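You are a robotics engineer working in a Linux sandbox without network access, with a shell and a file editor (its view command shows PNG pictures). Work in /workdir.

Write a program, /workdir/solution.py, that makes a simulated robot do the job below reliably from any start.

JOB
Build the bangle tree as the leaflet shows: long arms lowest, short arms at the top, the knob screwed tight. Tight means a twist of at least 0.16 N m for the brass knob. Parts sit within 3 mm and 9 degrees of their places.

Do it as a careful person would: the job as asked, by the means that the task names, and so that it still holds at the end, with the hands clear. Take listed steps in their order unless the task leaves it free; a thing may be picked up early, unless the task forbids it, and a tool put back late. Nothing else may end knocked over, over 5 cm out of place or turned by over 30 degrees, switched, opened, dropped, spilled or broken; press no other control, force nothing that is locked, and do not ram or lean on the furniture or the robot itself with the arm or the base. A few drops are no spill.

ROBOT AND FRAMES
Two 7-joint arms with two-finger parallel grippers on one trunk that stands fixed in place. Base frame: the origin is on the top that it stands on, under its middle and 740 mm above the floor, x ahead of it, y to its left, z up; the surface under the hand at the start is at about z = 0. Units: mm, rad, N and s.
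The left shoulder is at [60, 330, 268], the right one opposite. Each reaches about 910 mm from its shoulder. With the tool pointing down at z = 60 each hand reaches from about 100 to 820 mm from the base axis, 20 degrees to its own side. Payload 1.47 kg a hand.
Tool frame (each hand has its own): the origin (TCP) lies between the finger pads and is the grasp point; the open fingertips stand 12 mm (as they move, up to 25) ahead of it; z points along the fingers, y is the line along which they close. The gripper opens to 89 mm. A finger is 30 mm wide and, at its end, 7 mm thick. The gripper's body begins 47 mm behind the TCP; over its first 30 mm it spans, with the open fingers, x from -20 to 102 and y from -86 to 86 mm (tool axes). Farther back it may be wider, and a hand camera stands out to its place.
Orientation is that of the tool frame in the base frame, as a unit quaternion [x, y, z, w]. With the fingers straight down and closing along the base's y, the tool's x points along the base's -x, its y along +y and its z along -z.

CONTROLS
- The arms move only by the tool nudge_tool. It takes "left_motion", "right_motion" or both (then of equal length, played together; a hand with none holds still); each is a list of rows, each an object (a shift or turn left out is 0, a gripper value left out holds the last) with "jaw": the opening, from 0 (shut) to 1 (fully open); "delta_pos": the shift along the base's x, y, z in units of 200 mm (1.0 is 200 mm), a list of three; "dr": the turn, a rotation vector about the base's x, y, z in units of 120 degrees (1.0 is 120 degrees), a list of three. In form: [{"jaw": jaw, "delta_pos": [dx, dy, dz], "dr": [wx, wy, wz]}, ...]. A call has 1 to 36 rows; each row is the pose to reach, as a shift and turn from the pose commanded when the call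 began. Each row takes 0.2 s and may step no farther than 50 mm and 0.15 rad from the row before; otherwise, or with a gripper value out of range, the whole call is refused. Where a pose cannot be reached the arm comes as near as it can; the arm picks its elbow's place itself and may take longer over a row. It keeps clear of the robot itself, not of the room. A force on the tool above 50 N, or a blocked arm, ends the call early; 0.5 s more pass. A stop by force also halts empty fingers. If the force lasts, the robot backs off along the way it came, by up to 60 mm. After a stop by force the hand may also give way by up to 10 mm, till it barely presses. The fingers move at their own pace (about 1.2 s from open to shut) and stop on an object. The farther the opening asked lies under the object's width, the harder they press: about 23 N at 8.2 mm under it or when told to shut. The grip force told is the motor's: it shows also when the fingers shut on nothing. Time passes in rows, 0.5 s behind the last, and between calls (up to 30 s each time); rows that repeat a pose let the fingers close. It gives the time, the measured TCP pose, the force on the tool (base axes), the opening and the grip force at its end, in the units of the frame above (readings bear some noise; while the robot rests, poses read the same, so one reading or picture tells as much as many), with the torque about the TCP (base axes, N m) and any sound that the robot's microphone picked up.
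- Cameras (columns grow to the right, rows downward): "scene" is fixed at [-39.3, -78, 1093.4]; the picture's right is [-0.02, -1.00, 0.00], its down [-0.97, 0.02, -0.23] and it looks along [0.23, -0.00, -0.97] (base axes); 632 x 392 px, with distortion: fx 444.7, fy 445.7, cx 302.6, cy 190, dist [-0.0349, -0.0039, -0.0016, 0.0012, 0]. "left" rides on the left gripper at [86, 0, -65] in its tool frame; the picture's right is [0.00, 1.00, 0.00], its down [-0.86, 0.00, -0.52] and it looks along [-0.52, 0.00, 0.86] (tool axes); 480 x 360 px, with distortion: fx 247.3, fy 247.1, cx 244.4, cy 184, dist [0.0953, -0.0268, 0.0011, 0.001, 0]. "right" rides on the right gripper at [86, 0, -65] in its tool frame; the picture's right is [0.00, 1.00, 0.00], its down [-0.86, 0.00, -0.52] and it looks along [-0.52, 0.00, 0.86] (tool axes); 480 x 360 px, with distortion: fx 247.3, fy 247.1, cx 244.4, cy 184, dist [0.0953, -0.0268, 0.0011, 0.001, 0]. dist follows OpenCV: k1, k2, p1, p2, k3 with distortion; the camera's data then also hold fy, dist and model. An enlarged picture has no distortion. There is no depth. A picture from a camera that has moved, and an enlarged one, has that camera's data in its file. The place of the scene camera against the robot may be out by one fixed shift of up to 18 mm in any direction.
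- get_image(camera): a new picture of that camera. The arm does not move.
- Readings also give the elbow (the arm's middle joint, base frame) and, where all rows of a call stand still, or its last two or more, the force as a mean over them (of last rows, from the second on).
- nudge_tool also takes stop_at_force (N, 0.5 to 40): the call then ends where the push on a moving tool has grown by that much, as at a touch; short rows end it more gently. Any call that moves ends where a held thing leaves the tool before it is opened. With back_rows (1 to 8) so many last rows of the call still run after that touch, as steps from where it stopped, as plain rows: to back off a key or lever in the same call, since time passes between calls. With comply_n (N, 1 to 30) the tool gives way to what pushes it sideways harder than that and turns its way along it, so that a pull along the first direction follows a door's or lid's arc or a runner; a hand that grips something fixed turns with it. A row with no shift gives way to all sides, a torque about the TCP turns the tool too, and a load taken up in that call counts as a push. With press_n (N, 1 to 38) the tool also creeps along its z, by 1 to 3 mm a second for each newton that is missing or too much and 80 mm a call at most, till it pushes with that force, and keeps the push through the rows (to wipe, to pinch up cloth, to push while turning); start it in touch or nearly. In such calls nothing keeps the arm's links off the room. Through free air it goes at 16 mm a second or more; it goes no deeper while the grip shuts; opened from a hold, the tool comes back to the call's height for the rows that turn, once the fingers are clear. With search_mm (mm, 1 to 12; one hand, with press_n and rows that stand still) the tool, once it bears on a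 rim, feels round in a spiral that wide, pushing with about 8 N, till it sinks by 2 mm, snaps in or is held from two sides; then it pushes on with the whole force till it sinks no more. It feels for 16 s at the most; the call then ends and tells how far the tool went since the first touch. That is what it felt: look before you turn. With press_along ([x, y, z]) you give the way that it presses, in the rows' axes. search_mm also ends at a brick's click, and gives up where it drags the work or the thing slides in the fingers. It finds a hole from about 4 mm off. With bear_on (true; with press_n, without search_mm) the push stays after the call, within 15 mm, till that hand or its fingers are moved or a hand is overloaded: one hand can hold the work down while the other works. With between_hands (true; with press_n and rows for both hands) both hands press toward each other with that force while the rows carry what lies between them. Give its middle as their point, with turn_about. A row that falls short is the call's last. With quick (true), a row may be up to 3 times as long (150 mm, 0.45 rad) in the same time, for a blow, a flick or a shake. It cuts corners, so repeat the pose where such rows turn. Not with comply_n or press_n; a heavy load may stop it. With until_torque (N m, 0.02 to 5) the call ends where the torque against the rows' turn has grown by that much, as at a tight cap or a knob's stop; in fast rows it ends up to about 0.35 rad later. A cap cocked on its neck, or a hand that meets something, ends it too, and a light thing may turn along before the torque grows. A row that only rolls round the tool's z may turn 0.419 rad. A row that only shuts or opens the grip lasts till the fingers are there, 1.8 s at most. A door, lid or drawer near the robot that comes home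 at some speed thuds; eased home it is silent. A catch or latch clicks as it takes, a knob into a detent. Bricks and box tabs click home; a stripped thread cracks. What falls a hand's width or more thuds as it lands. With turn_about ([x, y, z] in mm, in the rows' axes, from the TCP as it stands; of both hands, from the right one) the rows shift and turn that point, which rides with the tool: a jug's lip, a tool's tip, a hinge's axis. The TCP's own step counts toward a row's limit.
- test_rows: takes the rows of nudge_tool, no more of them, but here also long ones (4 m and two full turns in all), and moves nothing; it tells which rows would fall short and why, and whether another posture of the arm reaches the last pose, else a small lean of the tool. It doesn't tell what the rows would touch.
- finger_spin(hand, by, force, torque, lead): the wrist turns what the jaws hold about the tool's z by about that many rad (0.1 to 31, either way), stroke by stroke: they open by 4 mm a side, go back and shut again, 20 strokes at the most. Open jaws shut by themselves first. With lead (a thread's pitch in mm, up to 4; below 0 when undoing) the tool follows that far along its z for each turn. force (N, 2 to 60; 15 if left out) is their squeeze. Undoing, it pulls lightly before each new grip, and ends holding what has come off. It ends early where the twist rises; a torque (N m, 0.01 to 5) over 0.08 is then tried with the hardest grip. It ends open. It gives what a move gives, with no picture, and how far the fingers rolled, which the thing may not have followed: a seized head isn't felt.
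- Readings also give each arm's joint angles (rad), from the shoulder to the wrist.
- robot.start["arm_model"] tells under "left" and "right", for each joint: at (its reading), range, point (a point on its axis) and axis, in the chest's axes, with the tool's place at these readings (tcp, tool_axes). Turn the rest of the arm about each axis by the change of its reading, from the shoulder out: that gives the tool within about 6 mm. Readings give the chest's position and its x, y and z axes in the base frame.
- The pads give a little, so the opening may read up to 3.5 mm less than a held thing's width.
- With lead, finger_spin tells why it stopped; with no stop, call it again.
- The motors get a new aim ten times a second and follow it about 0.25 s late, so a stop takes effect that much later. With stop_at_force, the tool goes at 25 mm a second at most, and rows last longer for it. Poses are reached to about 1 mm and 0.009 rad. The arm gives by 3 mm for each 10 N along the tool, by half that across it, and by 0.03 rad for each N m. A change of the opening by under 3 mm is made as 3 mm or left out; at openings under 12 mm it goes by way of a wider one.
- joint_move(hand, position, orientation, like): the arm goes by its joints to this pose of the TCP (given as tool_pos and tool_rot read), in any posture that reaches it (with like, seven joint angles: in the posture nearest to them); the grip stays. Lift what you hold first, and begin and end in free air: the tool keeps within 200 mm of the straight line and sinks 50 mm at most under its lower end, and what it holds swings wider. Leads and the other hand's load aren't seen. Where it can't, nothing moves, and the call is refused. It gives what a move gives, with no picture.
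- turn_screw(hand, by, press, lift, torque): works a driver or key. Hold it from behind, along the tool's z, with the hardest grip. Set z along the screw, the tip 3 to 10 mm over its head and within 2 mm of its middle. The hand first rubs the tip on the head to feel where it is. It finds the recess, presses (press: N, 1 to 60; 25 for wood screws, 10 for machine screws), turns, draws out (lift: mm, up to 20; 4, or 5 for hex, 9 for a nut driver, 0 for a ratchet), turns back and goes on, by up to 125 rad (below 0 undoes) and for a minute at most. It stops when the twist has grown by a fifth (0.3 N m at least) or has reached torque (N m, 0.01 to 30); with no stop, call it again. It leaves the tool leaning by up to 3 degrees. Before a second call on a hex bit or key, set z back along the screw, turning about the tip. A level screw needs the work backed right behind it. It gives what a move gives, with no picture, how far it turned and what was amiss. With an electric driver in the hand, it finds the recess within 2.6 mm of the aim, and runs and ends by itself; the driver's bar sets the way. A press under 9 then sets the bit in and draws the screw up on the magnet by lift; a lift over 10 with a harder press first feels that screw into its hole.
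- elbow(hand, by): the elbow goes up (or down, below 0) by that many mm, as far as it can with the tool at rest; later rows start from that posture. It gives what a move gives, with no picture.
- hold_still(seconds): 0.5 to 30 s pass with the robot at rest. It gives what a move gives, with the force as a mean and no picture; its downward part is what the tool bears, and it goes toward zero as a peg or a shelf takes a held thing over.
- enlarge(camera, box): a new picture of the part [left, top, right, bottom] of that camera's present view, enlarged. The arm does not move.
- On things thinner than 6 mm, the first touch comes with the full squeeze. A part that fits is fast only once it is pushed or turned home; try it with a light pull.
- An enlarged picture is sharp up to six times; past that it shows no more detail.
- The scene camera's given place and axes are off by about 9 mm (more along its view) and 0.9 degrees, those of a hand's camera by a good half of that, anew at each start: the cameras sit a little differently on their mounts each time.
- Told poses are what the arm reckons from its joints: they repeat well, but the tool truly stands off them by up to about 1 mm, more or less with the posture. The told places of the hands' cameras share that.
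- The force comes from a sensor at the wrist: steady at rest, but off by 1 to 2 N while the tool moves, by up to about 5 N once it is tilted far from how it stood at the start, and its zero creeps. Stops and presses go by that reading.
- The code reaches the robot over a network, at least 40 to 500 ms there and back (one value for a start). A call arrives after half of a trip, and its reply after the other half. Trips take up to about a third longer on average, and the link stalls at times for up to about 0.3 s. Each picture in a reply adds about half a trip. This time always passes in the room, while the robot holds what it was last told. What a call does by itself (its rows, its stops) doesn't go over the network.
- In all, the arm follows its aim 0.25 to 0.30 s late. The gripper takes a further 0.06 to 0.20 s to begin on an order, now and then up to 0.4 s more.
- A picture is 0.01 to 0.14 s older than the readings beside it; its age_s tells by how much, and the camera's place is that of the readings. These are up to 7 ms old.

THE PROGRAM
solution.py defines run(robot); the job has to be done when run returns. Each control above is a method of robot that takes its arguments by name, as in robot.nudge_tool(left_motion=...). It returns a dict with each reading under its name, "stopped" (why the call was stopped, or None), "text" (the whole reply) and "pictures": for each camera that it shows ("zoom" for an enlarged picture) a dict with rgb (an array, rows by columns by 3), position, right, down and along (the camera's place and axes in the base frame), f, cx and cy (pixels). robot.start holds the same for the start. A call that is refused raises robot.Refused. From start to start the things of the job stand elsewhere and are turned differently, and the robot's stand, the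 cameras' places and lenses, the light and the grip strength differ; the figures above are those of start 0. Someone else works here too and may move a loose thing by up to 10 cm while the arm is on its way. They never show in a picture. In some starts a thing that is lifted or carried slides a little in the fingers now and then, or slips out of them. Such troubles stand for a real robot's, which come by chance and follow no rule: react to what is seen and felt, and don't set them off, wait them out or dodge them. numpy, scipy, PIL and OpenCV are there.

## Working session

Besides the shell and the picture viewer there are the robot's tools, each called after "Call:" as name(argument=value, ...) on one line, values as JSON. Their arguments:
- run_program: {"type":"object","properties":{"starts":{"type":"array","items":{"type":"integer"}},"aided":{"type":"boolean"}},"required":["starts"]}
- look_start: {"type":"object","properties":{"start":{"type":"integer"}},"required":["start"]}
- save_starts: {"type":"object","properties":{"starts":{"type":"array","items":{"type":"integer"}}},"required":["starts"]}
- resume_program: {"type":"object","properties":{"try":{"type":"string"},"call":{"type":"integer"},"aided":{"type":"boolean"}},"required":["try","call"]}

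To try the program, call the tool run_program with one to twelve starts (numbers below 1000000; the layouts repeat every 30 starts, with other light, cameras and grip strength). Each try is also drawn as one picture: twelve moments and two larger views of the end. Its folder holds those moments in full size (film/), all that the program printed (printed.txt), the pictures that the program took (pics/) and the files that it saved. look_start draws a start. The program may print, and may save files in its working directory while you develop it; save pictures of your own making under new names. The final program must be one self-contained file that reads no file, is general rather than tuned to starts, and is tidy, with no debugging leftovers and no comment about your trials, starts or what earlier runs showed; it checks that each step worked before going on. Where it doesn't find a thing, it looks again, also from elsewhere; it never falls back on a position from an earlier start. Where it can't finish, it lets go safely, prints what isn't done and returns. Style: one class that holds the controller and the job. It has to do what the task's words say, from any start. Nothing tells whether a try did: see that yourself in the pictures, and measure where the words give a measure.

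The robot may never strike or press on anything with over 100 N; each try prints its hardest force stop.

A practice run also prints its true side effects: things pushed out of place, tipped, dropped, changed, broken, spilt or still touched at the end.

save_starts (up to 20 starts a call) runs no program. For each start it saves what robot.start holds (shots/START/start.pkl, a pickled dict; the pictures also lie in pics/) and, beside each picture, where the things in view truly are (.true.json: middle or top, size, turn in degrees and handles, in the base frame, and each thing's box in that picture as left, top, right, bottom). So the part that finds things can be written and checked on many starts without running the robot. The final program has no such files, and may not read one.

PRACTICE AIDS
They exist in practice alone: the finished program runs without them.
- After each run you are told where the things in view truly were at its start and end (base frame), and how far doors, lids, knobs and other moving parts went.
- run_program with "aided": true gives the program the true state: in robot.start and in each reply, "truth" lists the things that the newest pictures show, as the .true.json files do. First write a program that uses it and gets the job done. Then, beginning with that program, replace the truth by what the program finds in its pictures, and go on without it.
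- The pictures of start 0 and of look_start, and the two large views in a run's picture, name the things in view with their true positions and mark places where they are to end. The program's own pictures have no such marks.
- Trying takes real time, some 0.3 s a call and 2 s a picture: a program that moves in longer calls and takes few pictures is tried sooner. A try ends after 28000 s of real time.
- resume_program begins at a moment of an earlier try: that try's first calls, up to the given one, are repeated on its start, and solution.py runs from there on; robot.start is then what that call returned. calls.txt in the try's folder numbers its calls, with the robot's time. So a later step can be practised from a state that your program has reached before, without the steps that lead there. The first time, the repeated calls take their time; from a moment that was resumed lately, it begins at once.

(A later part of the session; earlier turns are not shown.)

```bash
cd /workdir; sed -n 1,500p dev/src/g_job.py
```

```text
# ------------------------------------------------------------------ the job

POST_TOP, TREE_RADIUS, SLOT_RADIUS, SLOT_DEPTH, THREAD_DEPTH = 196.0, 122.0, 11.4, 18.0, 7.0
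FULL_OPENING, GRASP_ROOM, RELEASE_ROOM = 89.0, 14.0, 9.0
KNOB_TORQUE = 0.23
# Where the hands survey the table from: radius, bearing, height and twist about the arm's base, and lean.
STATIONS = {"left": [(400, 10, 380, -60, -25), (420, -25, 380, 40, -25),
                     *[(440, -50, 330, twist, 0) for twist in (110, 0, -110)], (380, -66, 380, -20, -25)],
            "right": [(340, -90, 360, 90, -10), (380, -75, 380, 0, -25), (400, -40, 380, 70, -25), (400, 0, 380, -60, -25),
                      *[(380, 35, 330, twist, 0) for twist in (-110, 0, 110)], (340, 60, 380, 10, -25)]}
ROBOT = [drum(22, 0, 1100), drum(58, 0, 16), drum(48, 0, 45), box((-150, 74), (-28, 28), (0, 103)),
         drum(40, 0, 130) - (110, 0, 0),
         *[body + (*base, 0) for base in BASES.values() for body in (drum(63, 0, 10), drum(53, 0, 330))]]
# Costs for choosing among moves: by the margin kept from obstacles, and for a stop on the table on the way.
CROWDING = dict(zip((0, *MARGINS), (100, 6, 2.5, 0.8, 0)))
DETOUR = 2.0
# Where a part that sticks on its way into its seat is tried next: shifts along its x and y.
PROBES = (((0, 0), (0.9, 0), (-0.9, 0)), ((1.8, 0), (-1.8, 0), (0, 0)), ((0, 0.9), (0, -0.9)))


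def slots(kind):
    """The four poses of an arm in the axes of its hub."""
    return [pose(yaw=yaw) @ pose((SLOT_RADIUS + KINDS[kind].length / 2, 0, 22 - SLOT_DEPTH)) for yaw in range(0, 360, 90)]


def tier(hub, arm, height, turn):
    seat = pose((0, 0, height), turn)
    return [(hub, seat), *[(arm, seat @ slot) for slot in slots(arm)]]


# The steps of the leaflet: each part with its pose in the foot's axes.
TREE = [("dish", pose(16 * UP)), *tier("pale hub", "long arm", 56, 0),
        ("spool", pose(78 * UP)), *tier("dark hub", "medium arm", 110, 45),
        ("spool", pose(132 * UP)), *tier("pale hub", "short arm", 164, 0), ("knob", pose(186 * UP))]


def pieces(kind, frame):
    return [carry(frame, piece) for piece in KINDS[kind].shape.pieces]


def lowest(frame, points):
    return carry(frame, points)[:, 2].min()


def grasp(tool, cost, width, floor, opening=None):
    """A way to take a part: the tool's pose in the part's axes, raised till the fingertips stay above `floor`.

    `holding` is that pose once the fingers are shut, and `turning` the part's pose as it is let go.
    """
    opening = opening or width + GRASP_ROOM
    tips = np.vstack(finger_bodies(opening)) + (tip_lead(width) - tip_lead(opening)) * UP
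    tool = tool @ pose(-tip_lead(width) * UP)
    tool = shifted(tool, max(0, floor - lowest(tool, tips)) * UP)
    return Record(taking=tool, holding=tool, turning=np.eye(4), cost=cost, width=width, opening=opening)


def fitting_grasps(kind):
    """An arm is taken close to its head, since a longer lever would turn it between the fingers."""
    about = KINDS[kind]
    places, yaws, leans = {0: 0}, range(0, 360, 15), (0,) if kind == "knob" else (0, 15, 24, 32, 40, -20)
    if about.length:
        places, yaws, leans = {36: 0, 42: 0.6, 48: 1.2}, (0, 180), (0, 12, 24, -15, -30)
    for place, yaw, lean in product(places, yaws, leans):
        tool = tool_pose((place - about.length / 2, 0, 0), yaw, lean)
        yield grasp(tool, places[place] + abs(lean) / 30, about.width, about.floor)


def moving_grasps(kind):
    """Just to move an upright arm, fingers that are rolled or twisted will do: it turns with them as they shut."""
    about = KINDS[kind]
    if about.length and kind in PARTS:
        places = {3: 2.5, 18: 2, 36: 0.2, 48: 0, about.length - 12: 1, about.length - 3: 2.5}
        slants = [(0, 0), *product((-18, 18, -32, 32), (0,)), *product((0, -30, 30), (-30, 30))]
        for place, yaw, lean, (roll, twist) in product(places, (0, 180), (0, 15, 30, 42, -15, -30), slants):
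            at, width = pose((place - about.length / 2, 0, 0)), 16.0 if place < 10 else about.width
            cost = places[place] + abs(lean) / 30 + abs(roll) / 6 + abs(twist) / 12
            way = grasp(at @ pose(roll=roll) @ tool_pose((0, 0, 0), yaw + twist, lean), cost, width, about.floor,
                        width + GRASP_ROOM + 0.7 * abs(twist))
            way.holding = at @ pose(yaw=-twist) @ pose(17 * UP, roll=-roll) @ pose(-17 * UP) @ inv(at) @ way.taking
            yield way
        return
    places, yaws, leans = {0: 0}, range(0, 360, 15), (0, 15, 24, 32, 40, 50, -20, -40)
    if about.length:
        places, yaws, leans = {18: 1, 33: 0}, (0, 180), (0, 15, 30, -15, -30)
    elif about.period > 90:
        yaws = (0, 180)
    elif kind == "foot":
        yaws, leans = range(0, 360, 90), (0, 15, 24, 32, 40, -20)
    floors = {about.floor: 0, 18: 1} if about.askew else {about.floor: 0}
    for place, yaw, lean, floor in product(places, yaws, leans, floors):
        tool = tool_pose((place - about.length / 2, 0, 0), yaw, lean)
        yield grasp(tool, places[place] + abs(lean) / 30 + floors[floor], about.width, floor)


def righting_grasps(kind):
    """A fallen part is turned about the line between the fingers till it will settle upright, and let go.

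    An arm on its side is pinched for this by the upper wing of its head; one on its back is only rolled onto its side.
    """
    about = KINDS[kind]
    if about.length and not about.side:
        options = [(way, pose(roll=roll), 0) for way in moving_grasps(kind) for roll in (-45, 45)]
    else:
        if about.length:
            tip = (3.6 - about.length / 2, -6.5 * about.side, 12.5)
            ways = [grasp(tool_pose(tip, -90 * about.side, 15), 0, 7.2, 0)]
        else:
            yaws = (0, 180) if about.period > 90 else range(0, 360, 30)
            ways = [grasp(tool_pose(about.shape.middle, yaw, lean) @ pose(12 * UP), abs(lean) / 30, about.width, about.floor)
                    for yaw, lean in product(yaws, (-58, -40, -20, 0, 20, 40))]
        options = []
        for way, angle in product(ways, np.radians(range(-120, 121, 15))):
            turn = from_vector(np.r_[0, 0, 0, angle * way.taking[:3, 1]])
            up = (turn @ about.shape.rest)[2, 2]
            tilt = np.degrees(np.arccos(np.clip(abs(up) if "spool" in kind else up, -1, 1)))
            if tilt < (20 if about.length else 61) and (turn @ way.taking)[2, 2] < -0.46:
                options.append((way, turn, (tilt / 25) ** 2))
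    for way, turn, cost in options:
        part, hand = lowest(turn, about.shape.corners), lowest(turn @ way.taking, tool_skin(round(way.width + RELEASE_ROOM)))
        drop = max(0, part - hand + 3)
        yield altered(way, turning=shifted(turn, (drop - part) * UP), cost=way.cost + cost + drop / 8)


@lru_cache(None)
def grasps(kind, purpose):
    """The ways to take a part in order to "fit" it to the tree, to "move" it on the table or to "right" it."""
    return list({"fit": fitting_grasps, "move": moving_grasps, "right": righting_grasps}[purpose](kind))


class TreeBuilder:
    """Drives the robot through the leaflet. A step that goes wrong raises RuntimeError and is tried again."""

    def __init__(self, robot):
        self.robot, self.reply = robot, robot.start
        self.lenses = {hand: robot.start["pictures"][hand] for hand in BASES}
        self.mounts = {hand: np.eye(4) for hand in BASES}
        self.offsets = {hand: np.eye(4) for hand in BASES}
        self.hand, self.aims, self.shunned, self.planned = "right", {}, [], []
        self.foot, self.load, self.loose, self.built = None, None, [], []
        self.room, self.table, self.reserved, self.site_ready = stamp(ROBOT), None, stamp([]), False
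        self.tight, self.tries = False, 0

    # -------------------------------------------------------------- moving

    def call(self, control, **arguments):
        try:
            self.reply = getattr(self.robot, control)(**arguments)
        except self.robot.Refused as refusal:
            raise RuntimeError(f"{control} was refused: {refusal}") from refusal

    def tool(self):
        """The working tool's pose, in agreement with the told pose of its camera."""
        result = pose(self.reply[self.hand + "_tool_pos"])
        result[:3, :3] = Rotation.from_quat(self.reply[self.hand + "_tool_rot"]).as_matrix()
        return result @ self.offsets[self.hand]

    def aim(self):
        return self.aims.get(self.hand, self.tool())

    def force(self):
        return np.array(self.reply[self.hand + "_contact_force"])

    def opening(self):
        return self.reply[self.hand + "_opening"]

    def set_jaws(self, opening):
        self.call("nudge_tool", **{self.hand + "_motion": [{"jaw": min(opening / FULL_OPENING, 1.0)}]})

    def reaches(self, poses):
        """Whether the working arm can go through these poses."""
        return "fall short" not in self.robot.test_rows(**{self.hand + "_motion": as_rows(self.aim(), poses)})["text"]

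    def shun(self, tool, cost=100):
        """Makes a pose of the working hand costly at any height, by default out of the question."""
        self.shunned.append((self.hand, tool, cost))

    def play(self, poses, **options):
        """Takes the tool through the poses, one a row. True if nothing stopped it.

        Rows count from the commanded pose, which the joints follow only roughly. So it is kept track of as
        a running mean of the poses reached.
        """
        for first in range(0, len(poses), 36):
            rows = poses[first:first + 36]
            if not self.reaches(rows):
                self.shun(poses[-1])
                raise RuntimeError(f"the {self.hand} hand would fall short")
            self.call("nudge_tool", **{self.hand + "_motion": as_rows(self.aim(), rows)}, **options)
            strayed = self.reply["stopped"] or gap(rows[-1], self.tool())[0] > 5
            self.aims[self.hand] = between(rows[-1], self.tool(), 1.0 if strayed else 0.5)
            if strayed:
                return False
        return True

    def follow(self, *legs):
        """Takes the tool along paths through free air, slowing down between them."""
        poses = [self.aim()]
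        for leg in legs:
            poses += paced([poses[-1], *leg], 40)
        if not self.play(poses[1:]):
            raise RuntimeError(f"the {self.hand} hand didn't get there: {self.reply['stopped'] or 'it fell short'}")

    def rise(self, distance):
        if distance > 1:
            self.follow([shifted(self.aim(), distance * UP)])

    def lower(self, goal, force, stride):
        """Goes straight to the goal, feeling for a touch. True if there was none."""
        start = self.aim()
        count = int(gap(start, goal)[0] / stride) + 1
        return self.play([between(start, goal, (i + 1) / count) for i in range(count)], stop_at_force=force)

    def skin_at(self, tool):
        """The surface of the working hand, its load and its forearm, with the tool at that pose."""
        points = tool_skin(round(self.opening()))
        if self.load:
            points = np.r_[points, carry(self.load.grip, part_skin(self.load.kind))]
        return np.r_[carry(tool, points), forearm_skin(self.hand, tool)]

    def travel(self, goal):
        """Goes to the goal over everything; near the camera's pole the hand turns only ahead of it."""
        start = self.aim()
        for heights, *detours in product(self.obstacles()[::-1], (0, 130), (0, 130)):
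            stops = [start, shifted(start, (detours[0], 0, 0)), shifted(goal, (detours[1], 0, 0)), goal]
            legs = [swing(BASES[self.hand], a, b) for a, b in zip(stops, stops[1:]) if a is stops[1] or gap(a, b)[0] > 1]
            path = arch([start, *sum(legs, [])], self.skin_at, heights)
            if max(tool[2, 3] for tool in path) < 600:
                return self.follow(path[:1], path[1:], [goal])
        self.shun(goal)
        raise RuntimeError("there is no way past the camera's pole")

    def in_reach(self, stops):
        """Whether the working arm can swing through these poses."""
        path = [self.aim()]
        for stop in stops:
            path += swing(BASES[self.hand], path[-1], stop)[::-12][::-1]
        return self.reaches(path[1:37])

    def station(self, radius, bearing, height, twist, lean=0.0):
        return tool_pose(carry(pose((*BASES[self.hand], height), bearing), (radius, 0, 0)), bearing + twist, lean)

    def climb(self, height):
        """Goes up to that height: straight if the arm can, else toward the middle of its reach."""
        for share in (0, 0.3, 0.7, 1):
            with suppress(RuntimeError):
                if self.aim()[2, 3] < height - 10:
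                    raised = shifted(self.aim(), (height - self.aim()[2, 3]) * UP)
                    self.travel(between(raised, self.station(380, 0, height, 0), share))
                return
        raise RuntimeError(f"the {self.hand} hand can't rise")

    def park(self):
        """Takes the working arm to its own side, elbow up."""
        goal = self.station(330, -95 if self.hand == "right" else 95, 400, 0)
        if gap(self.tool(), goal)[0] > 10:
            self.climb(400)
            self.call("joint_move", hand=self.hand, position=goal[:3, 3].tolist(),
                      orientation=Rotation.from_matrix(goal[:3, :3]).as_quat().tolist(), like=[-1.66, -0.05, 0, 1.8, 0, 1.4, 0])
            self.aims[self.hand] = goal @ self.offsets[self.hand]

    def use(self, hand):
        if hand != self.hand:
            self.park()
            self.hand = hand

    def use_nearer(self, frame):
        self.use(min(BASES, key=lambda hand: norm(frame[:2, 3] - BASES[hand]) - 150 * (hand == self.hand)))

    # -------------------------------------------------------------- what is where

    def placed(self, part):
        """The pose of a part in its seat on the tree."""
        return self.foot.frame @ part.seat

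    def top_tier(self):
        """The newest hub and its arms, if there is one."""
        hubs = [step for step, part in enumerate(self.built) if "hub" in part.kind]
        return self.built[hubs[-1]:][:5] if hubs else []

    def hub(self):
        return self.top_tier()[0]

    def forget(self, part):
        self.loose = [other for other in self.loose if other is not part]

    def missing(self):
        known = [upright(part.kind) for part in (self.foot, self.load, *self.loose, *self.built) if part]
        return [kind for kind in PARTS if known.count(kind) < PARTS[kind].count]

    def heights(self, without=None):
        standing = [pieces(part.kind, part.frame) for part in (self.foot, *self.loose) if part and part is not without]
        standing += [pieces(part.kind, self.placed(part)) for part in self.built]
        return np.maximum(self.room, stamp(sum(standing, [])))

    def obstacles(self, without=None):
        return grown(self.heights(without))

    def tree_blockers(self, without=None):
        """The bodies of the tree, which hide what is behind them."""
        parts = [(self.foot, self.foot.frame), *[(part, self.placed(part)) for part in self.built]]
        return [(KINDS[part.kind].shape.bodies, frame) for part, frame in parts if part is not without]

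    def foot_model(self, with_top=False):
        """The edges of the foot and its post, hidden in places by the parts on it; if asked, with those of the top tier."""
        model = altered(KINDS["foot"].shape)
        model.bodies = model.bodies + [faces(piece) for part in self.built for piece in pieces(part.kind, part.seat)]
        for part in self.top_tier() if with_top else []:
            model.points = np.r_[model.points, carry(part.seat, KINDS[part.kind].shape.points)]
            model.tangents = np.r_[model.tangents, KINDS[part.kind].shape.tangents @ part.seat[:3, :3].T]
        return model

    # -------------------------------------------------------------- looking

    def look(self, corners=None):
        """A picture from the working hand, enlarged round these points if any are given."""
        self.call("hold_still", seconds=0.5)
        lens = self.lenses[self.hand]
        size = np.array(lens["rgb"].shape[1::-1], float)
        middle, half = size / 2, size / 2
        if corners is not None:
            camera = Record(frame=self.tool() @ CAMERA @ self.mounts[self.hand], f=lens["f"], centre=(lens["cx"], lens["cy"]))
            pixels = project(camera, corners)[0].clip(0, size)
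            half = half * np.clip(max((np.ptp(pixels, axis=0) + 30) / size), 1 / 6, 1)
            middle = np.clip((pixels.min(0) + pixels.max(0)) / 2, half, size - half)
        picture = self.robot.enlarge(camera=self.hand, box=np.r_[middle - half, middle + half].tolist())["pictures"]["zoom"]
        told = pose(picture["position"])
        told[:3, :3] = Rotation.from_matrix(np.c_[picture["right"], picture["down"], picture["along"]]).as_matrix()
        drift = inv(self.tool()) @ told @ inv(CAMERA)
        self.aims[self.hand], self.offsets[self.hand] = self.aim() @ drift, self.offsets[self.hand] @ drift
        fingers = [faces(body) for body in finger_bodies(self.opening())]
        return Record(rgb=picture["rgb"], f=picture["f"], centre=np.array([picture["cx"], picture["cy"]]), hand=self.hand,
                      frame=told @ self.mounts[self.hand], tool=self.tool(), fields={}, blockers=[(fingers, self.tool())])

    def load_blockers(self):
        return [(KINDS[self.load.kind].shape.bodies, self.tool() @ self.load.grip)]

    def look_down_on(self, place, distance, slant=0.0, across=None):
        """Points the camera at a place, at about that slant and best across the given direction."""
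        maps, options = self.obstacles(), []
        for yaw, lean in product(range(0, 360, 20), (-31, -18, -5, 8)):
            tool = tool_pose((0, 0, 0), yaw, lean)
            tool = shifted(tool, place - carry(tool @ CAMERA, distance * UP))
            cost = self.effort(self.hand, tool) + abs(lean + 31 - slant) / 12 + gap(self.tool(), tool)[1] / 3
            cost += 0 if across is None else 4 * (tool[:3, 1] @ np.cross(across, UP)) ** 4
            options.append((cost + CROWDING[clearance(maps, self.skin_at(tool))], tool))
        for cost, tool in sorted(options, key=lambda option: option[0])[:8]:
            if cost < 100 and self.in_reach([tool]):
                self.travel(tool)
                return True
        return False

    def station_views(self, more_twist=0):
        for hand in sorted(BASES, key=lambda hand: hand != self.hand):
            for radius, bearing, height, twist, lean in STATIONS[hand]:
                self.use(hand)
                if self.opening() > 20:
                    self.set_jaws(14)
                with suppress(RuntimeError):
                    self.travel(self.station(radius, bearing, height, twist - more_twist * np.sign(twist or 1), lean))
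                    yield self.look()

    def views_around(self, place):
        """Pictures from above a place, turned so that the fingers hide different parts, then from all over the table."""
        for distance, turn in ((340, 0), (340, 90), (460, 45)):
            if self.look_down_on(place * (1, 1, 0), distance, across=pose(yaw=turn)[:3, 0]):
                yield self.look()
        yield from self.station_views(60)
        yield from self.station_views()

    def survey(self):
        """Finds the parts and the obstacles, and how the cameras sit on the hands."""
        self.use("left")
        views = list(self.station_views())
        parts = merge([seen for view in views for seen in spot(view, PARTS)])
        if not any(part.kind == "foot" for part in parts):
            views += self.station_views(60)
            parts = merge([seen for view in views for seen in spot(view, PARTS)])
        if not any(part.kind == "foot" for part in parts):
            raise RuntimeError("the foot is nowhere to be seen")
        for _ in range(3):
            for hand, correction in calibrate(views, parts).items():
                self.mounts[hand] = self.mounts[hand] @ correction
                for view in views:
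                    view.frame = view.frame @ correction if view.hand == hand else view.frame
        for part in parts:
            sightings = [recognise(view, part.kind, [part.frame], 14) for view in views]
            part.frame = levelled(max(filter(None, sightings), key=lambda seen: seen.merit, default=part).frame)
        self.foot, *self.loose = parts
        for view in views:
            self.take_stock(view, self.missing())
        room, self.table = map_room(views, [self.foot, *self.loose])
        self.room = np.maximum(self.room, room)
        self.measure_foot()

    def take_stock(self, view, kinds):
        """Notes the upright parts of these kinds in a picture; one in a new place replaces a near one that is gone."""
        view.blockers += self.tree_blockers()
        for seen in merge(spot(view, [kind for kind in kinds if kind != "foot"])):
            near = sorted(self.loose, key=lambda part: gap(part.frame, seen.frame)[0])
            alike = [part for part in near if part.kind == seen.kind and gap(part.frame, seen.frame)[0] < 120]
            if near and gap(near[0].frame, seen.frame)[0] < 16:
                near[0].frame = seen.frame if near[0].kind == seen.kind else near[0].frame
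                continue
            if seen.kind not in self.missing():
                self.forget(next((part for part in alike if not recognise(view, part.kind, [part.frame], 6)), None))
            if seen.kind in self.missing():
                self.loose.append(seen)

    def clues(self, view):
        """Kinds and rough poses of what may be a missing part: a known shape, or a patch of colour that nothing explains."""
        standing = [(part.kind, part.frame) for part in (self.foot, *self.loose)]
        standing += [(part.kind, self.placed(part)) for part in self.built]
        known = cv2.dilate(np.any([outline(view, *part) for part in standing], 0).astype(np.uint8), disc(3)) > 0
        for kind in self.missing():
            guesses = [seen.frame for seen in merge(spot(view, [kind] + ["pale hub (upside down)"] * (kind == "pale hub")))]
            guesses = [guess for guess in guesses if all(gap(guess, part.frame)[0] > 16 for part in self.loose)]
            patches = blob_guesses(view, kind, known) if kind != "pale hub" else []
            for guess in guesses + [patch for patch in patches if self.table[cells(patch[:3, 3])]]:
                yield kind, guess

    def examine(self, kind, guess):
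        """Looks from nearby and from aside at what may be a part, and notes how it lies if it is one."""
        about = PARTS[kind]
        self.use_nearer(guess)
        if self.look_down_on(carry(guess, 10 * UP), 190, 39, guess[:3, 0] if about.length else None):
            view = self.look(carry(guess, drum(about.shape.corners[:, 0].max() + 25, 0, 30)))
            view.blockers += self.tree_blockers()
            seen = identify(view, kind, guess)
        else:
            seen = Record(kind=kind, frame=guess)
        if seen and all(gap(seen.frame, part.frame)[0] > 8 for part in self.loose):
            self.loose.append(seen)
            self.site_ready = False

    def find_parts(self, place):
        """Looks at what lies round a place, and farther off while a part is missing."""
        examined = []
        for count, view in enumerate(self.views_around(place)):
            self.take_stock(view, [kind for kind in PARTS if kind not in self.missing() and count == 0])
            for kind, guess in list(self.clues(view)):
                if kind in self.missing() and all(gap(guess, other)[0] > 20 for other in examined):
                    examined.append(guess)
                    self.examine(kind, guess)
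            if not self.missing():
                return
        self.tries += 3

    def find_foot(self):
        """Makes sure of where the foot stands, and looks for it if it is gone."""
        foot, model = self.foot, self.foot_model()
        for view in self.views_around(foot.frame[:3, 3]):
            turned = [guess @ pose(yaw=heading(foot.frame[:, 0])) for guess in ring_guesses(view, *KINDS["foot"].rings)]
            for guess in [foot.frame, *turned]:
                frame, score = search(view, model, [guess], 8)
                seen = fit([view], model, frame, ON_TABLE, width=2.5)
                if score > 0.4 and seen.share > 0.55 and seen.count > 60:
                    moved, foot.frame = gap(foot.frame, seen.frame)[0], levelled(seen.frame)
                    self.site_ready &= moved < 20
                    return self.measure_foot()
        raise RuntimeError("the foot is nowhere to be seen")

    def measure_foot(self):
        """Measures the foot from above, and its turn by the top tier or else by the square of the post."""
        foot, model = self.foot, self.foot_model(with_top=True)
        self.use_nearer(foot.frame)
        if not self.look_down_on(carry(foot.frame, 130 * UP), 230):
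            raise RuntimeError("no pose gives a view of the foot")
        view = self.look(carry(foot.frame, np.r_[drum(95, 0, 20), drum(80, 60, 140)]))
        frame, _ = search(view, self.foot_model(), [foot.frame], 12)
        close = self.look(carry(frame, drum(8, 170, POST_TOP)))
        frame, _ = search(view if self.top_tier() else close, model, [frame @ pose(yaw=turn) for turn in range(-44, 45, 2)], 2)
        seen = fit([view, close], model, frame, (5, 5, 0.1, 0.001, 0.001, 0.1))
        if seen.share < 0.45:
            raise RuntimeError("the foot isn't where it was")
        foot.frame = levelled(seen.frame)

    def check_tree(self):
        """Makes sure, past the held part, that the tree hasn't been moved."""
        model, view = self.foot_model(with_top=True), self.look(carry(self.foot.frame, drum(75, 0, 130)))
        seen = fit([view], model, self.foot.frame, (2, 2, 1, 0.002, 0.002, 0.02), self.load_blockers(), width=2.5)
        if seen.share < 0.4 and seen.sighted > 100:
            raise RuntimeError("the tree isn't where it was")

    def measure(self, part):
        """Measures a part on the table from where the hand is, and returns the picture."""
        about = KINDS[part.kind]
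        view = self.look(carry(part.frame, about.shape.corners * (1.2, 1.2, 1)))
        view.blockers += [*self.tree_blockers(part), ([faces(body) for body in ROBOT], np.eye(4))]
        turns = (0, -4, 4) if about.period > 90 else range(0, about.period or 1, 6)
        if about.length and part.kind in PARTS:
            turns += (180, 176, 184)
        guesses = [search(view, about.shape, [levelled(part.frame) @ pose(height * UP, turn) for turn in turns], 6)[0]
                   for height in (-0.5, 1.5)]
        seen = best_fit([view], about.shape, guesses, (5, 5, 1, 0.001, 0.001, 0.1))
        if seen.sighted > 40 and seen.share < (0.58 if part.kind in PARTS else 0.48):
            self.forget(part)
            raise RuntimeError(f"the {part.kind} isn't where it was")
        if seen.sighted > 40:
            turn = wrap(heading((inv(part.frame) @ seen.frame)[:, 0]), about.period) if about.period else 0
            part.frame = pose(seen.frame[:3, 3], heading(part.frame[:, 0]) + turn)
```

```bash
cd /workdir; sed -n 500,990p dev/src/g_job.py
```

```text
            part.frame = pose(seen.frame[:3, 3], heading(part.frame[:, 0]) + turn)
        return view

    def measure_load(self, view):
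        """Measures how the held part sits in the fingers, unless the post hides it; of an arm, only to which side."""
        part, about = self.load, KINDS[self.load.kind]
        held, spread = view.tool @ part.grip, (1, 1, 1, 0.01, 0.01, 0.05)
        if about.length or part.kind == "knob":
            spread = (0.02, 0.5, 0.02, 0.001, 0.001, 0.001) if about.length else (0.3, 0.3, 1, 0.001, 0.001, 0.05)
        seen = fit([view], about.shape, held, spread, self.tree_blockers(), width=2)
        if seen.share < 0.6 and not about.length:
            guesses = [shifted(held, -slide * UP) for slide in (0, 3, 6)]
            seen = best_fit([view], about.shape, guesses, spread, self.tree_blockers(), width=2)
            if seen.share < 0.42 and seen.sighted > 25:
                raise RuntimeError(f"the {part.kind} has shifted in the fingers")
        if not about.period:
            seen.frame = seen.frame @ pose(yaw=-heading((inv(held) @ seen.frame)[:, 0]))
        part.grip = inv(view.tool) @ seen.frame

    def check_arm(self, views, slack):
        """Makes sure that the held arm has neither slid nor turned in the fingers."""
        part = self.load
        if min(sum(end_votes(view, part.kind, view.tool @ part.grip, slack, self.tree_blockers()) for view in views)) < 0:
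            raise RuntimeError(f"the {part.kind} has shifted in the fingers")

    def sight(self, height):
        """Looks at the held part and its seat from both sides, at that height. Returns the tool's pose at the seat."""
        part, about, maps, views = self.load, KINDS[self.load.kind], self.obstacles(), []
        if about.length or part.kind == "knob":
            model, target, blockers = KINDS[self.hub().kind].shape, self.placed(self.hub()), self.tree_blockers(self.hub())
            focus = model.corners
        else:
            model, target, blockers, focus = self.foot_model(), self.foot.frame, [], drum(10, POST_TOP - 70, POST_TOP)
        seat = self.placed(part) @ inv(part.grip)
        for side in (-1, 1):
            stops = [shifted(seat, height * UP + seat[:3, 1] * side * far) for far in (55, 25, 0)]
            self.follow([next((stop for stop in stops if clearance(maps, self.skin_at(stop)) and self.reaches([stop])), stops[-1])])
            views.append(self.look(np.r_[carry(self.tool() @ part.grip, about.shape.corners), carry(target, focus)]))
            self.measure_load(views[-1])
        if about.length:
            self.check_arm(views, 1.4)
        for view in views:
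            view.blockers.append((about.shape.bodies, view.tool @ part.grip))
        found = fit(views, model, target, (1, 1, 0.5, 0.001, 0.001, 0.01), blockers)
        if found.share < 0.5:
            raise RuntimeError("the tree isn't where it was")
        return found.frame @ inv(target) @ self.placed(part) @ inv(part.grip)

    def check_seat(self, view, part):
        """Whether the picture shows the part in its place on the tree; notes how a hub is turned."""
        about, frame, blockers = KINDS[part.kind], self.placed(part), self.tree_blockers(part)
        guesses = [frame]
        if about.length:
            rim = pose((29 - SLOT_RADIUS - about.length / 2, 0, 0))
            guesses = [frame @ rim @ pose(pitch=droop) @ inv(rim) for droop in range(8)]
        guess, _ = search(view, about.shape, guesses, 1, blockers)
        seen = fit([view], about.shape, guess, (1, 1, 1, 0.01, 0.02, 0.05), blockers)
        if "hub" in part.kind and seen.share > 0.5:
            part.seat = pose(part.seat[:3, 3], heading((inv(self.foot.frame) @ seen.frame)[:, 0]))
        if about.length and colour_mask(view, about.colour)[outline(view, part.kind, guess)].mean() > 0.55:
            return True
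        inner_end = (-about.length / 2, 0, 0)
        return seen.share > 0.5 and norm(carry(frame, inner_end) - carry(seen.frame, inner_end)) < 2.8

    def inspect_tree(self, slant):
        """Looks at the tree from aside, and notes where it stands. True if the newest part is in its place."""
        foot, model, newest = self.foot, self.foot_model(), self.built[-1]
        across = self.placed(newest)[:3, 0] if KINDS[newest.kind].length else None
        self.look_down_on(carry(foot.frame, (60 + newest.seat[2, 3] / 2) * UP), 230, slant, across)
        view = self.look(carry(foot.frame, np.r_[drum(80, 0, 16), drum(115, 60, 90), ring(75, POST_TOP + 17)]))
        frame, _ = search(view, model, [foot.frame], 12)
        seen = fit([view], model, frame, (3, 3, 0.7, 0.001, 0.001, 0.002))
        if seen.share < 0.5:
            return False
        foot.frame = pose((*seen.frame[:2, 3], 0), heading(foot.frame[:, 0]))
        view.frame = shifted(view.frame, -seen.frame[2, 3] * UP)
        if KINDS[newest.kind].length:
            self.check_seat(view, self.hub())
        return self.check_seat(view, newest)

    # -------------------------------------------------------------- planning

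    def penalty(self, hand, tool):
        near = [(bad, cost) for other, bad, cost in self.shunned if other == hand and norm(tool[:2, 3] - bad[:2, 3]) < 15]
        return sum(cost for bad, cost in near if gap(tool, bad)[1] < 0.2)

    def effort(self, hand, tool):
        return strain(hand, tool) + self.penalty(hand, tool)

    def rate(self, frames, choices, maps):
        """The cost of each pose and opening of the tool, by the part's frame, the choice and the hand."""
        known = {}

        def costs(tool, opening):
            key = (tool.round(2) + 0.0).tobytes(), opening
            if key not in known:
                efforts = [self.effort(hand, tool) for hand in BASES]
                margin = min(efforts) < 100 and clearance(maps, carry(tool, tool_skin(round(opening))))
                known[key] = [effort + CROWDING[effort < 100 and margin and min(margin, clearance(maps, forearm_skin(hand, tool)))]
                              for hand, effort in zip(BASES, efforts)]
            return known[key]

        return np.reshape([costs(frame @ tool, opening) for frame in frames for tool, opening in choices], (-1, len(choices), 2))

    def taking_costs(self, frames, ways, maps):
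        return self.rate(frames, [(way.taking, way.opening) for way in ways], maps) + [[way.cost] for way in ways]

    def giving_costs(self, frames, ways, maps):
        return self.rate(frames, [(way.turning @ way.holding, way.width + RELEASE_ROOM) for way in ways], maps)

    def plans(self, part, goals, purpose, extra=0.0):
        """Ways to bring the part to one of the goals, which may have extra costs."""
        ways, maps, hands = grasps(part.kind, purpose), self.obstacles(part), list(BASES)
        costs = self.taking_costs([part.frame], ways, maps)[0] + [1.5 * (hand != self.hand) for hand in hands]
        best = np.argsort(costs.min(1))[:None if purpose == "fit" else 30]
        ways = [ways[index] for index in best]
        costs = costs[best] + self.giving_costs(goals, ways, maps) + np.reshape(extra, (-1, 1, 1))
        return [altered(ways[way], cost=costs[goal, way, hand], part=part, goal=goals[goal] @ ways[way].turning,
                        hand=hands[hand], purpose=purpose) for goal, way, hand in np.argwhere(costs < 100)]

    def spots(self, part):
        """Poses on the bare table, clear of everything and of the tree to come, where the part could be put down."""
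        free = self.table & (self.heights(part) == 0) & (self.reserved == 0)
        margins = CELL * cv2.distanceTransform(free.astype(np.uint8), cv2.DIST_L2, 5)
        places = [np.array(place, float) for place in product(range(120, 600, 20), range(-900, 700, 20))]
        places = [place for place in places if 220 < base_distance(place) < 600 and margins[cells(place)] > 28]
        step, room = 45 if KINDS[part.kind].period > 90 else 90, 16 if part.kind in PARTS else 28
        chosen, result = [], []
        for place in sorted(places, key=lambda place: norm(place - self.foot.frame[:2, 3]) - 4 * min(margins[cells(place)], 80)):
            if len(chosen) < 25 and all(norm(place - other) > 65 for other in chosen):
                frames = [pose((*place, 0), heading(part.frame[:, 0]) + turn) for turn in range(0, 360, step)]
                frames = [frame for frame in frames if margins[cells(carry(frame, part_skin(part.kind)))].min() > room]
                chosen, result = chosen + [place] * bool(frames), result + frames
        return result

    def detours(self, part, giving):
        """Ways to put the part down where it is easier to take, given the costs at the tree by grasp and hand."""
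        spots, maps = self.spots(part), grown(np.maximum(self.heights(part), self.reserved))
        ways = DETOUR + np.array([gap(spot, part.frame)[0] + gap(spot, self.foot.frame)[0] for spot in spots]) / 600
        fitting = ways + (self.taking_costs(spots, grasps(upright(part.kind), "fit"), maps) + giving).min((1, 2))
        if part.kind in PARTS or KINDS[part.kind].askew:
            return self.plans(part, spots, "move", fitting)
        righting = ways + self.taking_costs(spots, grasps(part.kind, "right"), maps).min((1, 2))
        return self.plans(part, spots, "right", fitting) + self.plans(part, spots, "move", righting + fitting.min(initial=100) + 6)

    def choose(self, plans, limit=100):
        """The best of the plans that the arms can carry out, or None. Poses out of reach are shunned."""
        tries = 0
        for plan in sorted(plans, key=lambda plan: plan.cost):
            take, give = plan.part.frame @ plan.taking, plan.goal @ plan.holding
            if plan.cost > limit or tries > 25:
                break
            if self.penalty(plan.hand, take) + self.penalty(plan.hand, give) >= 100:
                continue
            self.use(plan.hand)
            over, above = shifted(take, 100 * UP), shifted(give, max(POST_TOP + 20 - plan.goal[2, 3], 40) * UP)
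            stops, upper_arm_roll = [over, take, over, above, give], self.reply[self.hand + "_joint angles"][2]
            if abs(upper_arm_roll) > 1.2 and not self.in_reach(stops):
                self.park()
            if self.in_reach(stops):
                self.planned = [(plan.hand, take), (plan.hand, give)]
                return plan
            self.shun(give if self.in_reach([over, take]) else take)
            tries += 1
        return None

    def choose_site(self):
        """Where to build: where the foot stands if a hand gets all round it there, else the nearest such place.

        A foot that is moved anyway is also turned, so that no slot of the lowest hub faces the arm's base.
        """
        here = self.foot.frame[:2, 3]
        places = here + np.array(list(product(range(-300, 301, 10), repeat=2)), float)
        margins = CELL * cv2.distanceTransform((self.room == 0).astype(np.uint8), cv2.DIST_L2, 5)[cells(places)]
        radii = base_distance(places)
        lengths = norm(places - here, axis=1)
        costs = (np.maximum(0, 335 - radii) / 14) ** 2 + (np.maximum(0, radii - 480) / 30) ** 2 + (np.maximum(0, 175 - margins) / 16) ** 2
        costs += lengths / 60 + 6 * (lengths > 0) + 100 * (places[:, 0] < 200)
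        for share in np.linspace(0.3, 1, 8):
            stops = here + share * (places - here)
            costs += 100 * (lengths > 0) * (cv2.erode((self.table & (self.room == 0)).astype(np.uint8), disc(40))[cells(stops)] == 0)
        for part in self.loose:
            along = np.clip((places - here) @ (part.frame[:2, 3] - here) / np.maximum(lengths, 1) ** 2, 0, 1)
            size = norm(KINDS[part.kind].shape.corners[:, :2], axis=1).max()
            costs += 1.5 * (norm(here + along[:, None] * (places - here) - part.frame[:2, 3], axis=1) < 90 + size)
        site, turn = places[costs.argmin()], heading(self.foot.frame[:, 0])
        if lengths[costs.argmin()] > 0:
            turn += wrap(heading(min((site - base for base in BASES.values()), key=norm)) + 45 - turn, 90)
        return pose((*site, 0), turn)

    def in_the_way(self, part, way):
        """Whether the part lies on the foot's way or under the tree to come, or would be hard to take beside it."""
        points = carry(part.frame, part_skin(part.kind))
        if clearance(way, points) < 8 or part.kind != "dish" and clearance(grown(self.reserved), points) < 4:
            return True
        ways, maps = grasps(upright(part.kind), "fit"), [grown(np.maximum(self.heights(part), more)) for more in (0, self.reserved)]
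        now, later = (self.taking_costs([part.frame], ways, heights).min() for heights in maps)
        return part.kind != "dish" and later > min(now, 100) + 2.5

    # -------------------------------------------------------------- handling

    def holding(self):
        return abs(self.opening() - self.load.width) < 4

    def take(self, plan):
        """Grips the part. False if it lies otherwise than planned for."""
        part, about, planned = plan.part, KINDS[plan.part.kind], plan.part.frame
        self.set_jaws(plan.opening)
        self.travel(shifted(planned @ plan.taking, 55 * UP))
        view = None if about.askew else self.measure(part)
        if gap(planned, part.frame)[0] > 4 or gap(planned, part.frame)[1] > 0.1:
            return False
        goal, pinching = levelled(part.frame) @ plan.taking, about.side and plan.purpose == "right"
        self.follow([shifted(goal, 35 * UP)])
        if not self.lower(shifted(goal, (3 if pinching else 0) * UP), 6, 5):
            if self.tool()[2, 3] > goal[2, 3] + (16 if about.askew else 3):
                self.shun(goal)
                raise RuntimeError(f"the fingers met something at the {part.kind}")
            self.play([shifted(self.aim(), UP)])
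        if pinching:
            self.lower(shifted(goal, -2 * UP), 3, 1)
        elif about.length and plan.purpose == "fit":
            views = [view, self.look(carry(part.frame, about.shape.corners))]
            part.frame = fit(views, about.shape, part.frame, (1, 1, 1, 0.001, 0.004, 0.02), self.tree_blockers()).frame
        self.set_jaws(0)
        self.forget(part)
        part.width = self.opening()
        narrowest = 5 if about.askew else min(plan.width, about.width) - 4.6
        if not narrowest < part.width < plan.width + (2.5 if plan.purpose == "fit" else 10):
            self.set_jaws(max(part.width, plan.width) + RELEASE_ROOM)
            raise RuntimeError(f"the fingers missed the {part.kind}")
        error = to_vector(inv(self.tool()) @ part.frame @ plan.taking)
        part.grip = from_vector(error * (1, 0, 1, 0, 1, 0)) @ inv(plan.holding)
        self.load = part
        if part is not self.foot:
            self.draw_out()
        return True

    def draw_out(self):
        """Draws the held part out from under the tree's arms, if it lies there."""
        points = carry(self.load.frame, part_skin(self.load.kind))
        tree = stamp([piece for part in self.built[2:] for piece in pieces(part.kind, self.placed(part))])
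        if grown(tree)[1][cells(points)].any():
            points = (points - self.foot.frame[:3, 3]) * (1, 1, 0)
            outward, raised = points.mean(0) / norm(points.mean(0)), shifted(self.aim(), 14 * UP)
            self.follow([raised], [shifted(raised, max(TREE_RADIUS - (points @ outward).min(), 1) * outward)])

    def release(self):
        """Opens the fingers and draws them back along their faces."""
        self.set_jaws(max(self.load.width, KINDS[self.load.kind].width) + RELEASE_ROOM)
        self.load, across = None, self.aim()[:3, 1]
        self.follow([shifted(self.aim(), 30 * (UP - across[2] * across))])

    def set_down(self, place, height=20.0):
        """Puts the held part on the table in that pose, feeling its way down from that height."""
        part = self.load
        goal = place @ inv(part.grip)
        self.travel(shifted(goal, height * UP))
        if height <= 20 or self.lower(shifted(goal, 20 * UP), 4, 5):
            self.lower(shifted(goal, -2 * UP), 4, 2)
        if self.tool()[2, 3] > goal[2, 3] + 14:
            self.shun(goal)
            raise RuntimeError(f"the {part.kind} met something on the table")
        if not self.holding():
            raise RuntimeError(f"the {part.kind} has left the fingers")
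        part.frame = levelled(self.tool() @ part.grip)
        self.loose += [part] * (part.kind in PARTS)
        self.release()
        if part.kind not in PARTS:
            self.find_parts(place[:3, 3])

    def put_back(self):
        """Puts the held part down where it came from, or else at a free spot; the tree may stand anywhere."""
        part, maps, height = self.load, self.obstacles(), POST_TOP + 15
        places, tool = [levelled(part.frame), *self.spots(part)], shifted(inv(part.grip), 6 * UP)
        costs = self.rate(places, [(tool, part.width + RELEASE_ROOM)], maps)[:, 0, list(BASES).index(self.hand)]
        costs[0] += -2 if clearance(maps, carry(places[0], part_skin(part.kind) + UP)) else 100
        for index in np.argsort(costs)[:15]:
            if costs[index] < 90 and self.in_reach([shifted(places[index] @ tool, height * UP), places[index] @ tool]):
                return self.set_down(places[index], height)
        self.shunned = []
        self.park()
        raise RuntimeError(f"there is no place to put the {part.kind} down")

    def move_foot(self, site):
        """Carries the foot by its post, just clear of the table."""
        plan = self.choose(self.plans(self.foot, [site @ pose(yaw=turn) for turn in (0, -12, 12)], "move", (0, 1, 1)))
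        if not plan:
            raise RuntimeError("no way was found to move the foot")
        if self.take(plan):
            try:
                self.follow([shifted(self.aim(), 10 * UP)], [shifted(plan.goal @ inv(self.foot.grip), 10 * UP)])
            finally:
                self.lower(shifted(self.aim(), -13 * UP), 6, 1)
                self.foot.frame = levelled(self.tool() @ self.foot.grip)
                self.release()
            self.measure_foot()

    def prepare_site(self):
        """Clears the place where the tree is to stand and, if the foot has to be moved there, its way."""
        site = self.choose_site() if len(self.built) < 3 else self.foot.frame
        moving = bool(gap(site, self.foot.frame)[0] > 5)
        way = stamp([np.r_[carry(site, drum(76, 0, 50)), carry(self.foot.frame, drum(76, 0, 50))]] * moving)
        tree = [piece for kind, seat in [("foot", np.eye(4)), *TREE] for piece in pieces(kind, site @ seat)]
        self.reserved = np.maximum(way, stamp(tree + [carry(site, drum(118, 0, 90))] * moving))
        giving = [strain(hand, tool_pose((*site[:2, 3], 150), heading(site[:2, 3] - base))) for hand, base in BASES.items()]
        for _ in self.loose[:]:
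            parts = [part for part in self.loose if self.in_the_way(part, grown(way))]
            plan = next(filter(None, (self.choose(self.detours(part, giving)) for part in parts)), None)
            if not plan:
                break
            if self.take(plan):
                self.set_down(plan.goal)
        if moving:
            if any(clearance(grown(way), carry(part.frame, part_skin(part.kind))) < 4 for part in self.loose):
                raise RuntimeError("the foot's way can't be cleared")
            self.move_foot(site)
        self.site_ready = gap(site, self.foot.frame)[0] < 10

    def press_down(self, height, stride, touches):
        """Goes down to that height, and after each touch gives way to what pushes sideways. True if it got there."""
        rest = self.force()
        for _ in range(touches):
            if self.lower(shifted(self.aim(), (height - self.aim()[2, 3]) * UP), 3, stride):
                return True
            if not self.holding():
                raise RuntimeError(f"the {self.load.kind} has left the fingers")
            push = (self.force() - rest) * (1, 1, 0)
            self.play([shifted(self.aim(), 0.6 * push / max(norm(push), 1) + UP)])
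            stride = min(stride, 2)
        return False

    def sink(self, level, depth):
        """Lowers the held part by about that depth, to where the tool is at that level. True if it gets there."""
        part = self.load
        if KINDS[part.kind].length:
            if not self.press_down(level + 3, 1.2, 2) and self.tool()[2, 3] > level + 6:
                return False
            self.check_arm([self.look(carry(self.tool() @ part.grip, KINDS[part.kind].shape.corners))], 3)
            self.check_tree()
            self.lower(shifted(self.aim(), (level - 1.5 - self.aim()[2, 3]) * UP), 4, 1)
            return True
        stages = [(THREAD_DEPTH + 3, 1.2)] if part.kind == "knob" else [(depth - 20, 1.2), (11, 5)]
        if not all(self.press_down(level + height, stride, 3) for height, stride in stages):
            return False
        goal = shifted(self.aim(), (level - 6 - self.aim()[2, 3]) * UP)
        if self.lower(goal, 4 if part.kind == "knob" else 10, 1):
            raise RuntimeError(f"nothing bears the {part.kind}")
        return True

    def insert(self):
        """Lowers the held part over the post or into its slot; where it sticks, tries again a little to the side."""
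        part, length = self.load, KINDS[self.load.kind].length
        depth = SLOT_DEPTH if length else POST_TOP - part.seat[2, 3]
        hover = depth + (22 if length else 14)
        seat = self.placed(part) @ inv(part.grip)
        self.travel(shifted(seat, max(hover, POST_TOP + 14 - part.seat[2, 3]) * UP))
        if length:
            self.check_tree()
            self.follow([shifted(seat, hover * UP)])
        for probes in PROBES:
            seat = self.sight(hover)
            self.follow([shifted(seat, (hover - 4) * UP)])
            for along, across in probes:
                start = shifted(seat, self.placed(part)[:3, :2] @ (along + (0.3 if length else 0), across))
                self.follow([shifted(start, (depth + 5) * UP)])
                if self.sink(seat[2, 3], depth):
                    return
                self.rise(seat[2, 3] + depth + 5 - self.aim()[2, 3])
            self.rise(hover - depth - 5)
        raise RuntimeError(f"the {part.kind} doesn't go into its place")

    def screw_down(self):
        """Spins the knob down its thread. True once it is tight."""
        for _ in range(7):
            self.call("finger_spin", hand=self.hand, by=31, force=20, torque=KNOB_TORQUE, lead=1.0)
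            self.aims[self.hand] = self.tool()
            if "torque asked" in (self.reply["stopped"] or ""):
                return True
        return False

    # -------------------------------------------------------------- the job

    def is_seated(self):
        """Whether the newest part is seen in its place, from one of several sides."""
        for slant in (39, 15, 28):
            if self.inspect_tree(slant):
                return True
            if slant == 15:
                self.find_foot()
        return False

    def add(self, kind, seat):
        """Does one step of the leaflet, or first moves its part to where that can be done."""
        parts = [part for part in self.loose if upright(part.kind) == kind]
        if not parts:
            raise RuntimeError(f"no {kind} is to be seen")
        seats = [seat @ pose(yaw=yaw) for yaw in range(0, 360, 90 if "hub" in kind else 15)]
        if KINDS[kind].length:
            seats = [self.hub().seat @ slot for slot in slots(kind)]
            seats = [seat for seat in seats if all(gap(seat, part.seat)[0] > 20 for part in self.built)]
        goals = [self.foot.frame @ seat for seat in seats]
        plans = [plan for part in parts if part.kind == kind for plan in self.plans(part, goals, "fit")]
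        plan = self.choose(plans, 7)
        if not plan:
            giving = self.giving_costs(goals, grasps(kind, "fit"), self.obstacles()).min(0)
            if kind == "long arm" and giving.min() >= 100:
                return self.move_foot(self.foot.frame @ pose(yaw=45))
            plan = self.choose(plans + [plan for part in parts for plan in self.detours(part, giving)])
        if not plan:
            self.shunned = []
            self.park()
            raise RuntimeError(f"no way was found to bring a {kind} to its place")
        if self.take(plan):
            if plan.purpose == "fit":
                self.fit_part(plan.part, inv(self.foot.frame) @ plan.goal)
            else:
                self.set_down(plan.goal)

    def fit_part(self, part, seat):
        """Puts the held part into its seat, screws it down if it is the knob, and checks the result."""
        part.seat = seat
        self.insert()
        self.tight = part.kind == "knob" and self.holding() and self.screw_down()
        self.release()
        self.built.append(part)
        if not self.is_seated():
            self.built.pop()
            raise RuntimeError(f"the {part.kind} isn't in its place")
        self.tries = 0

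    def empty_hand(self):
        self.climb(270)
        if self.load and self.holding():
            self.put_back()
        self.load = None
        self.set_jaws(14)

    def recover(self):
        """After a setback gets the hand free and empty, and looks at what has changed."""
        place = self.tool()[:3, 3]
        self.shunned += [(hand, tool, 1.5) for hand, tool in self.planned]
        self.planned = []
        self.empty_hand()
        if self.foot:
            self.find_foot()
            self.find_parts(place)

    def advance(self):
        if not self.foot:
            self.survey()
            if self.missing():
                self.find_parts(self.foot.frame[:3, 3])
        elif not self.site_ready:
            self.prepare_site()
        else:
            self.add(*TREE[len(self.built)])

    def build(self):
        troubled = False
        while len(self.built) < len(TREE) and self.tries < 16:
            self.tries += 1
            try:
                if troubled:
                    self.recover()
                troubled = False
                self.advance()
            except (RuntimeError, ValueError) as setback:
                print("Setback:", setback)
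                troubled = True
        self.finish()

    def finish(self):
        """Lets go of what is held, clears the hands and tells what isn't done."""
        for step in (self.empty_hand, self.empty_hand, self.park):
            with suppress(RuntimeError):
                step()
        if len(self.built) < len(TREE):
            print("Not done; not on the tree:", ", ".join(kind for kind, _ in TREE[len(self.built):]))
        else:
            print("The tree is built and its knob is tight." if self.tight else "Not done: the knob isn't tight.")


def run(robot):
    TreeBuilder(robot).build()
```

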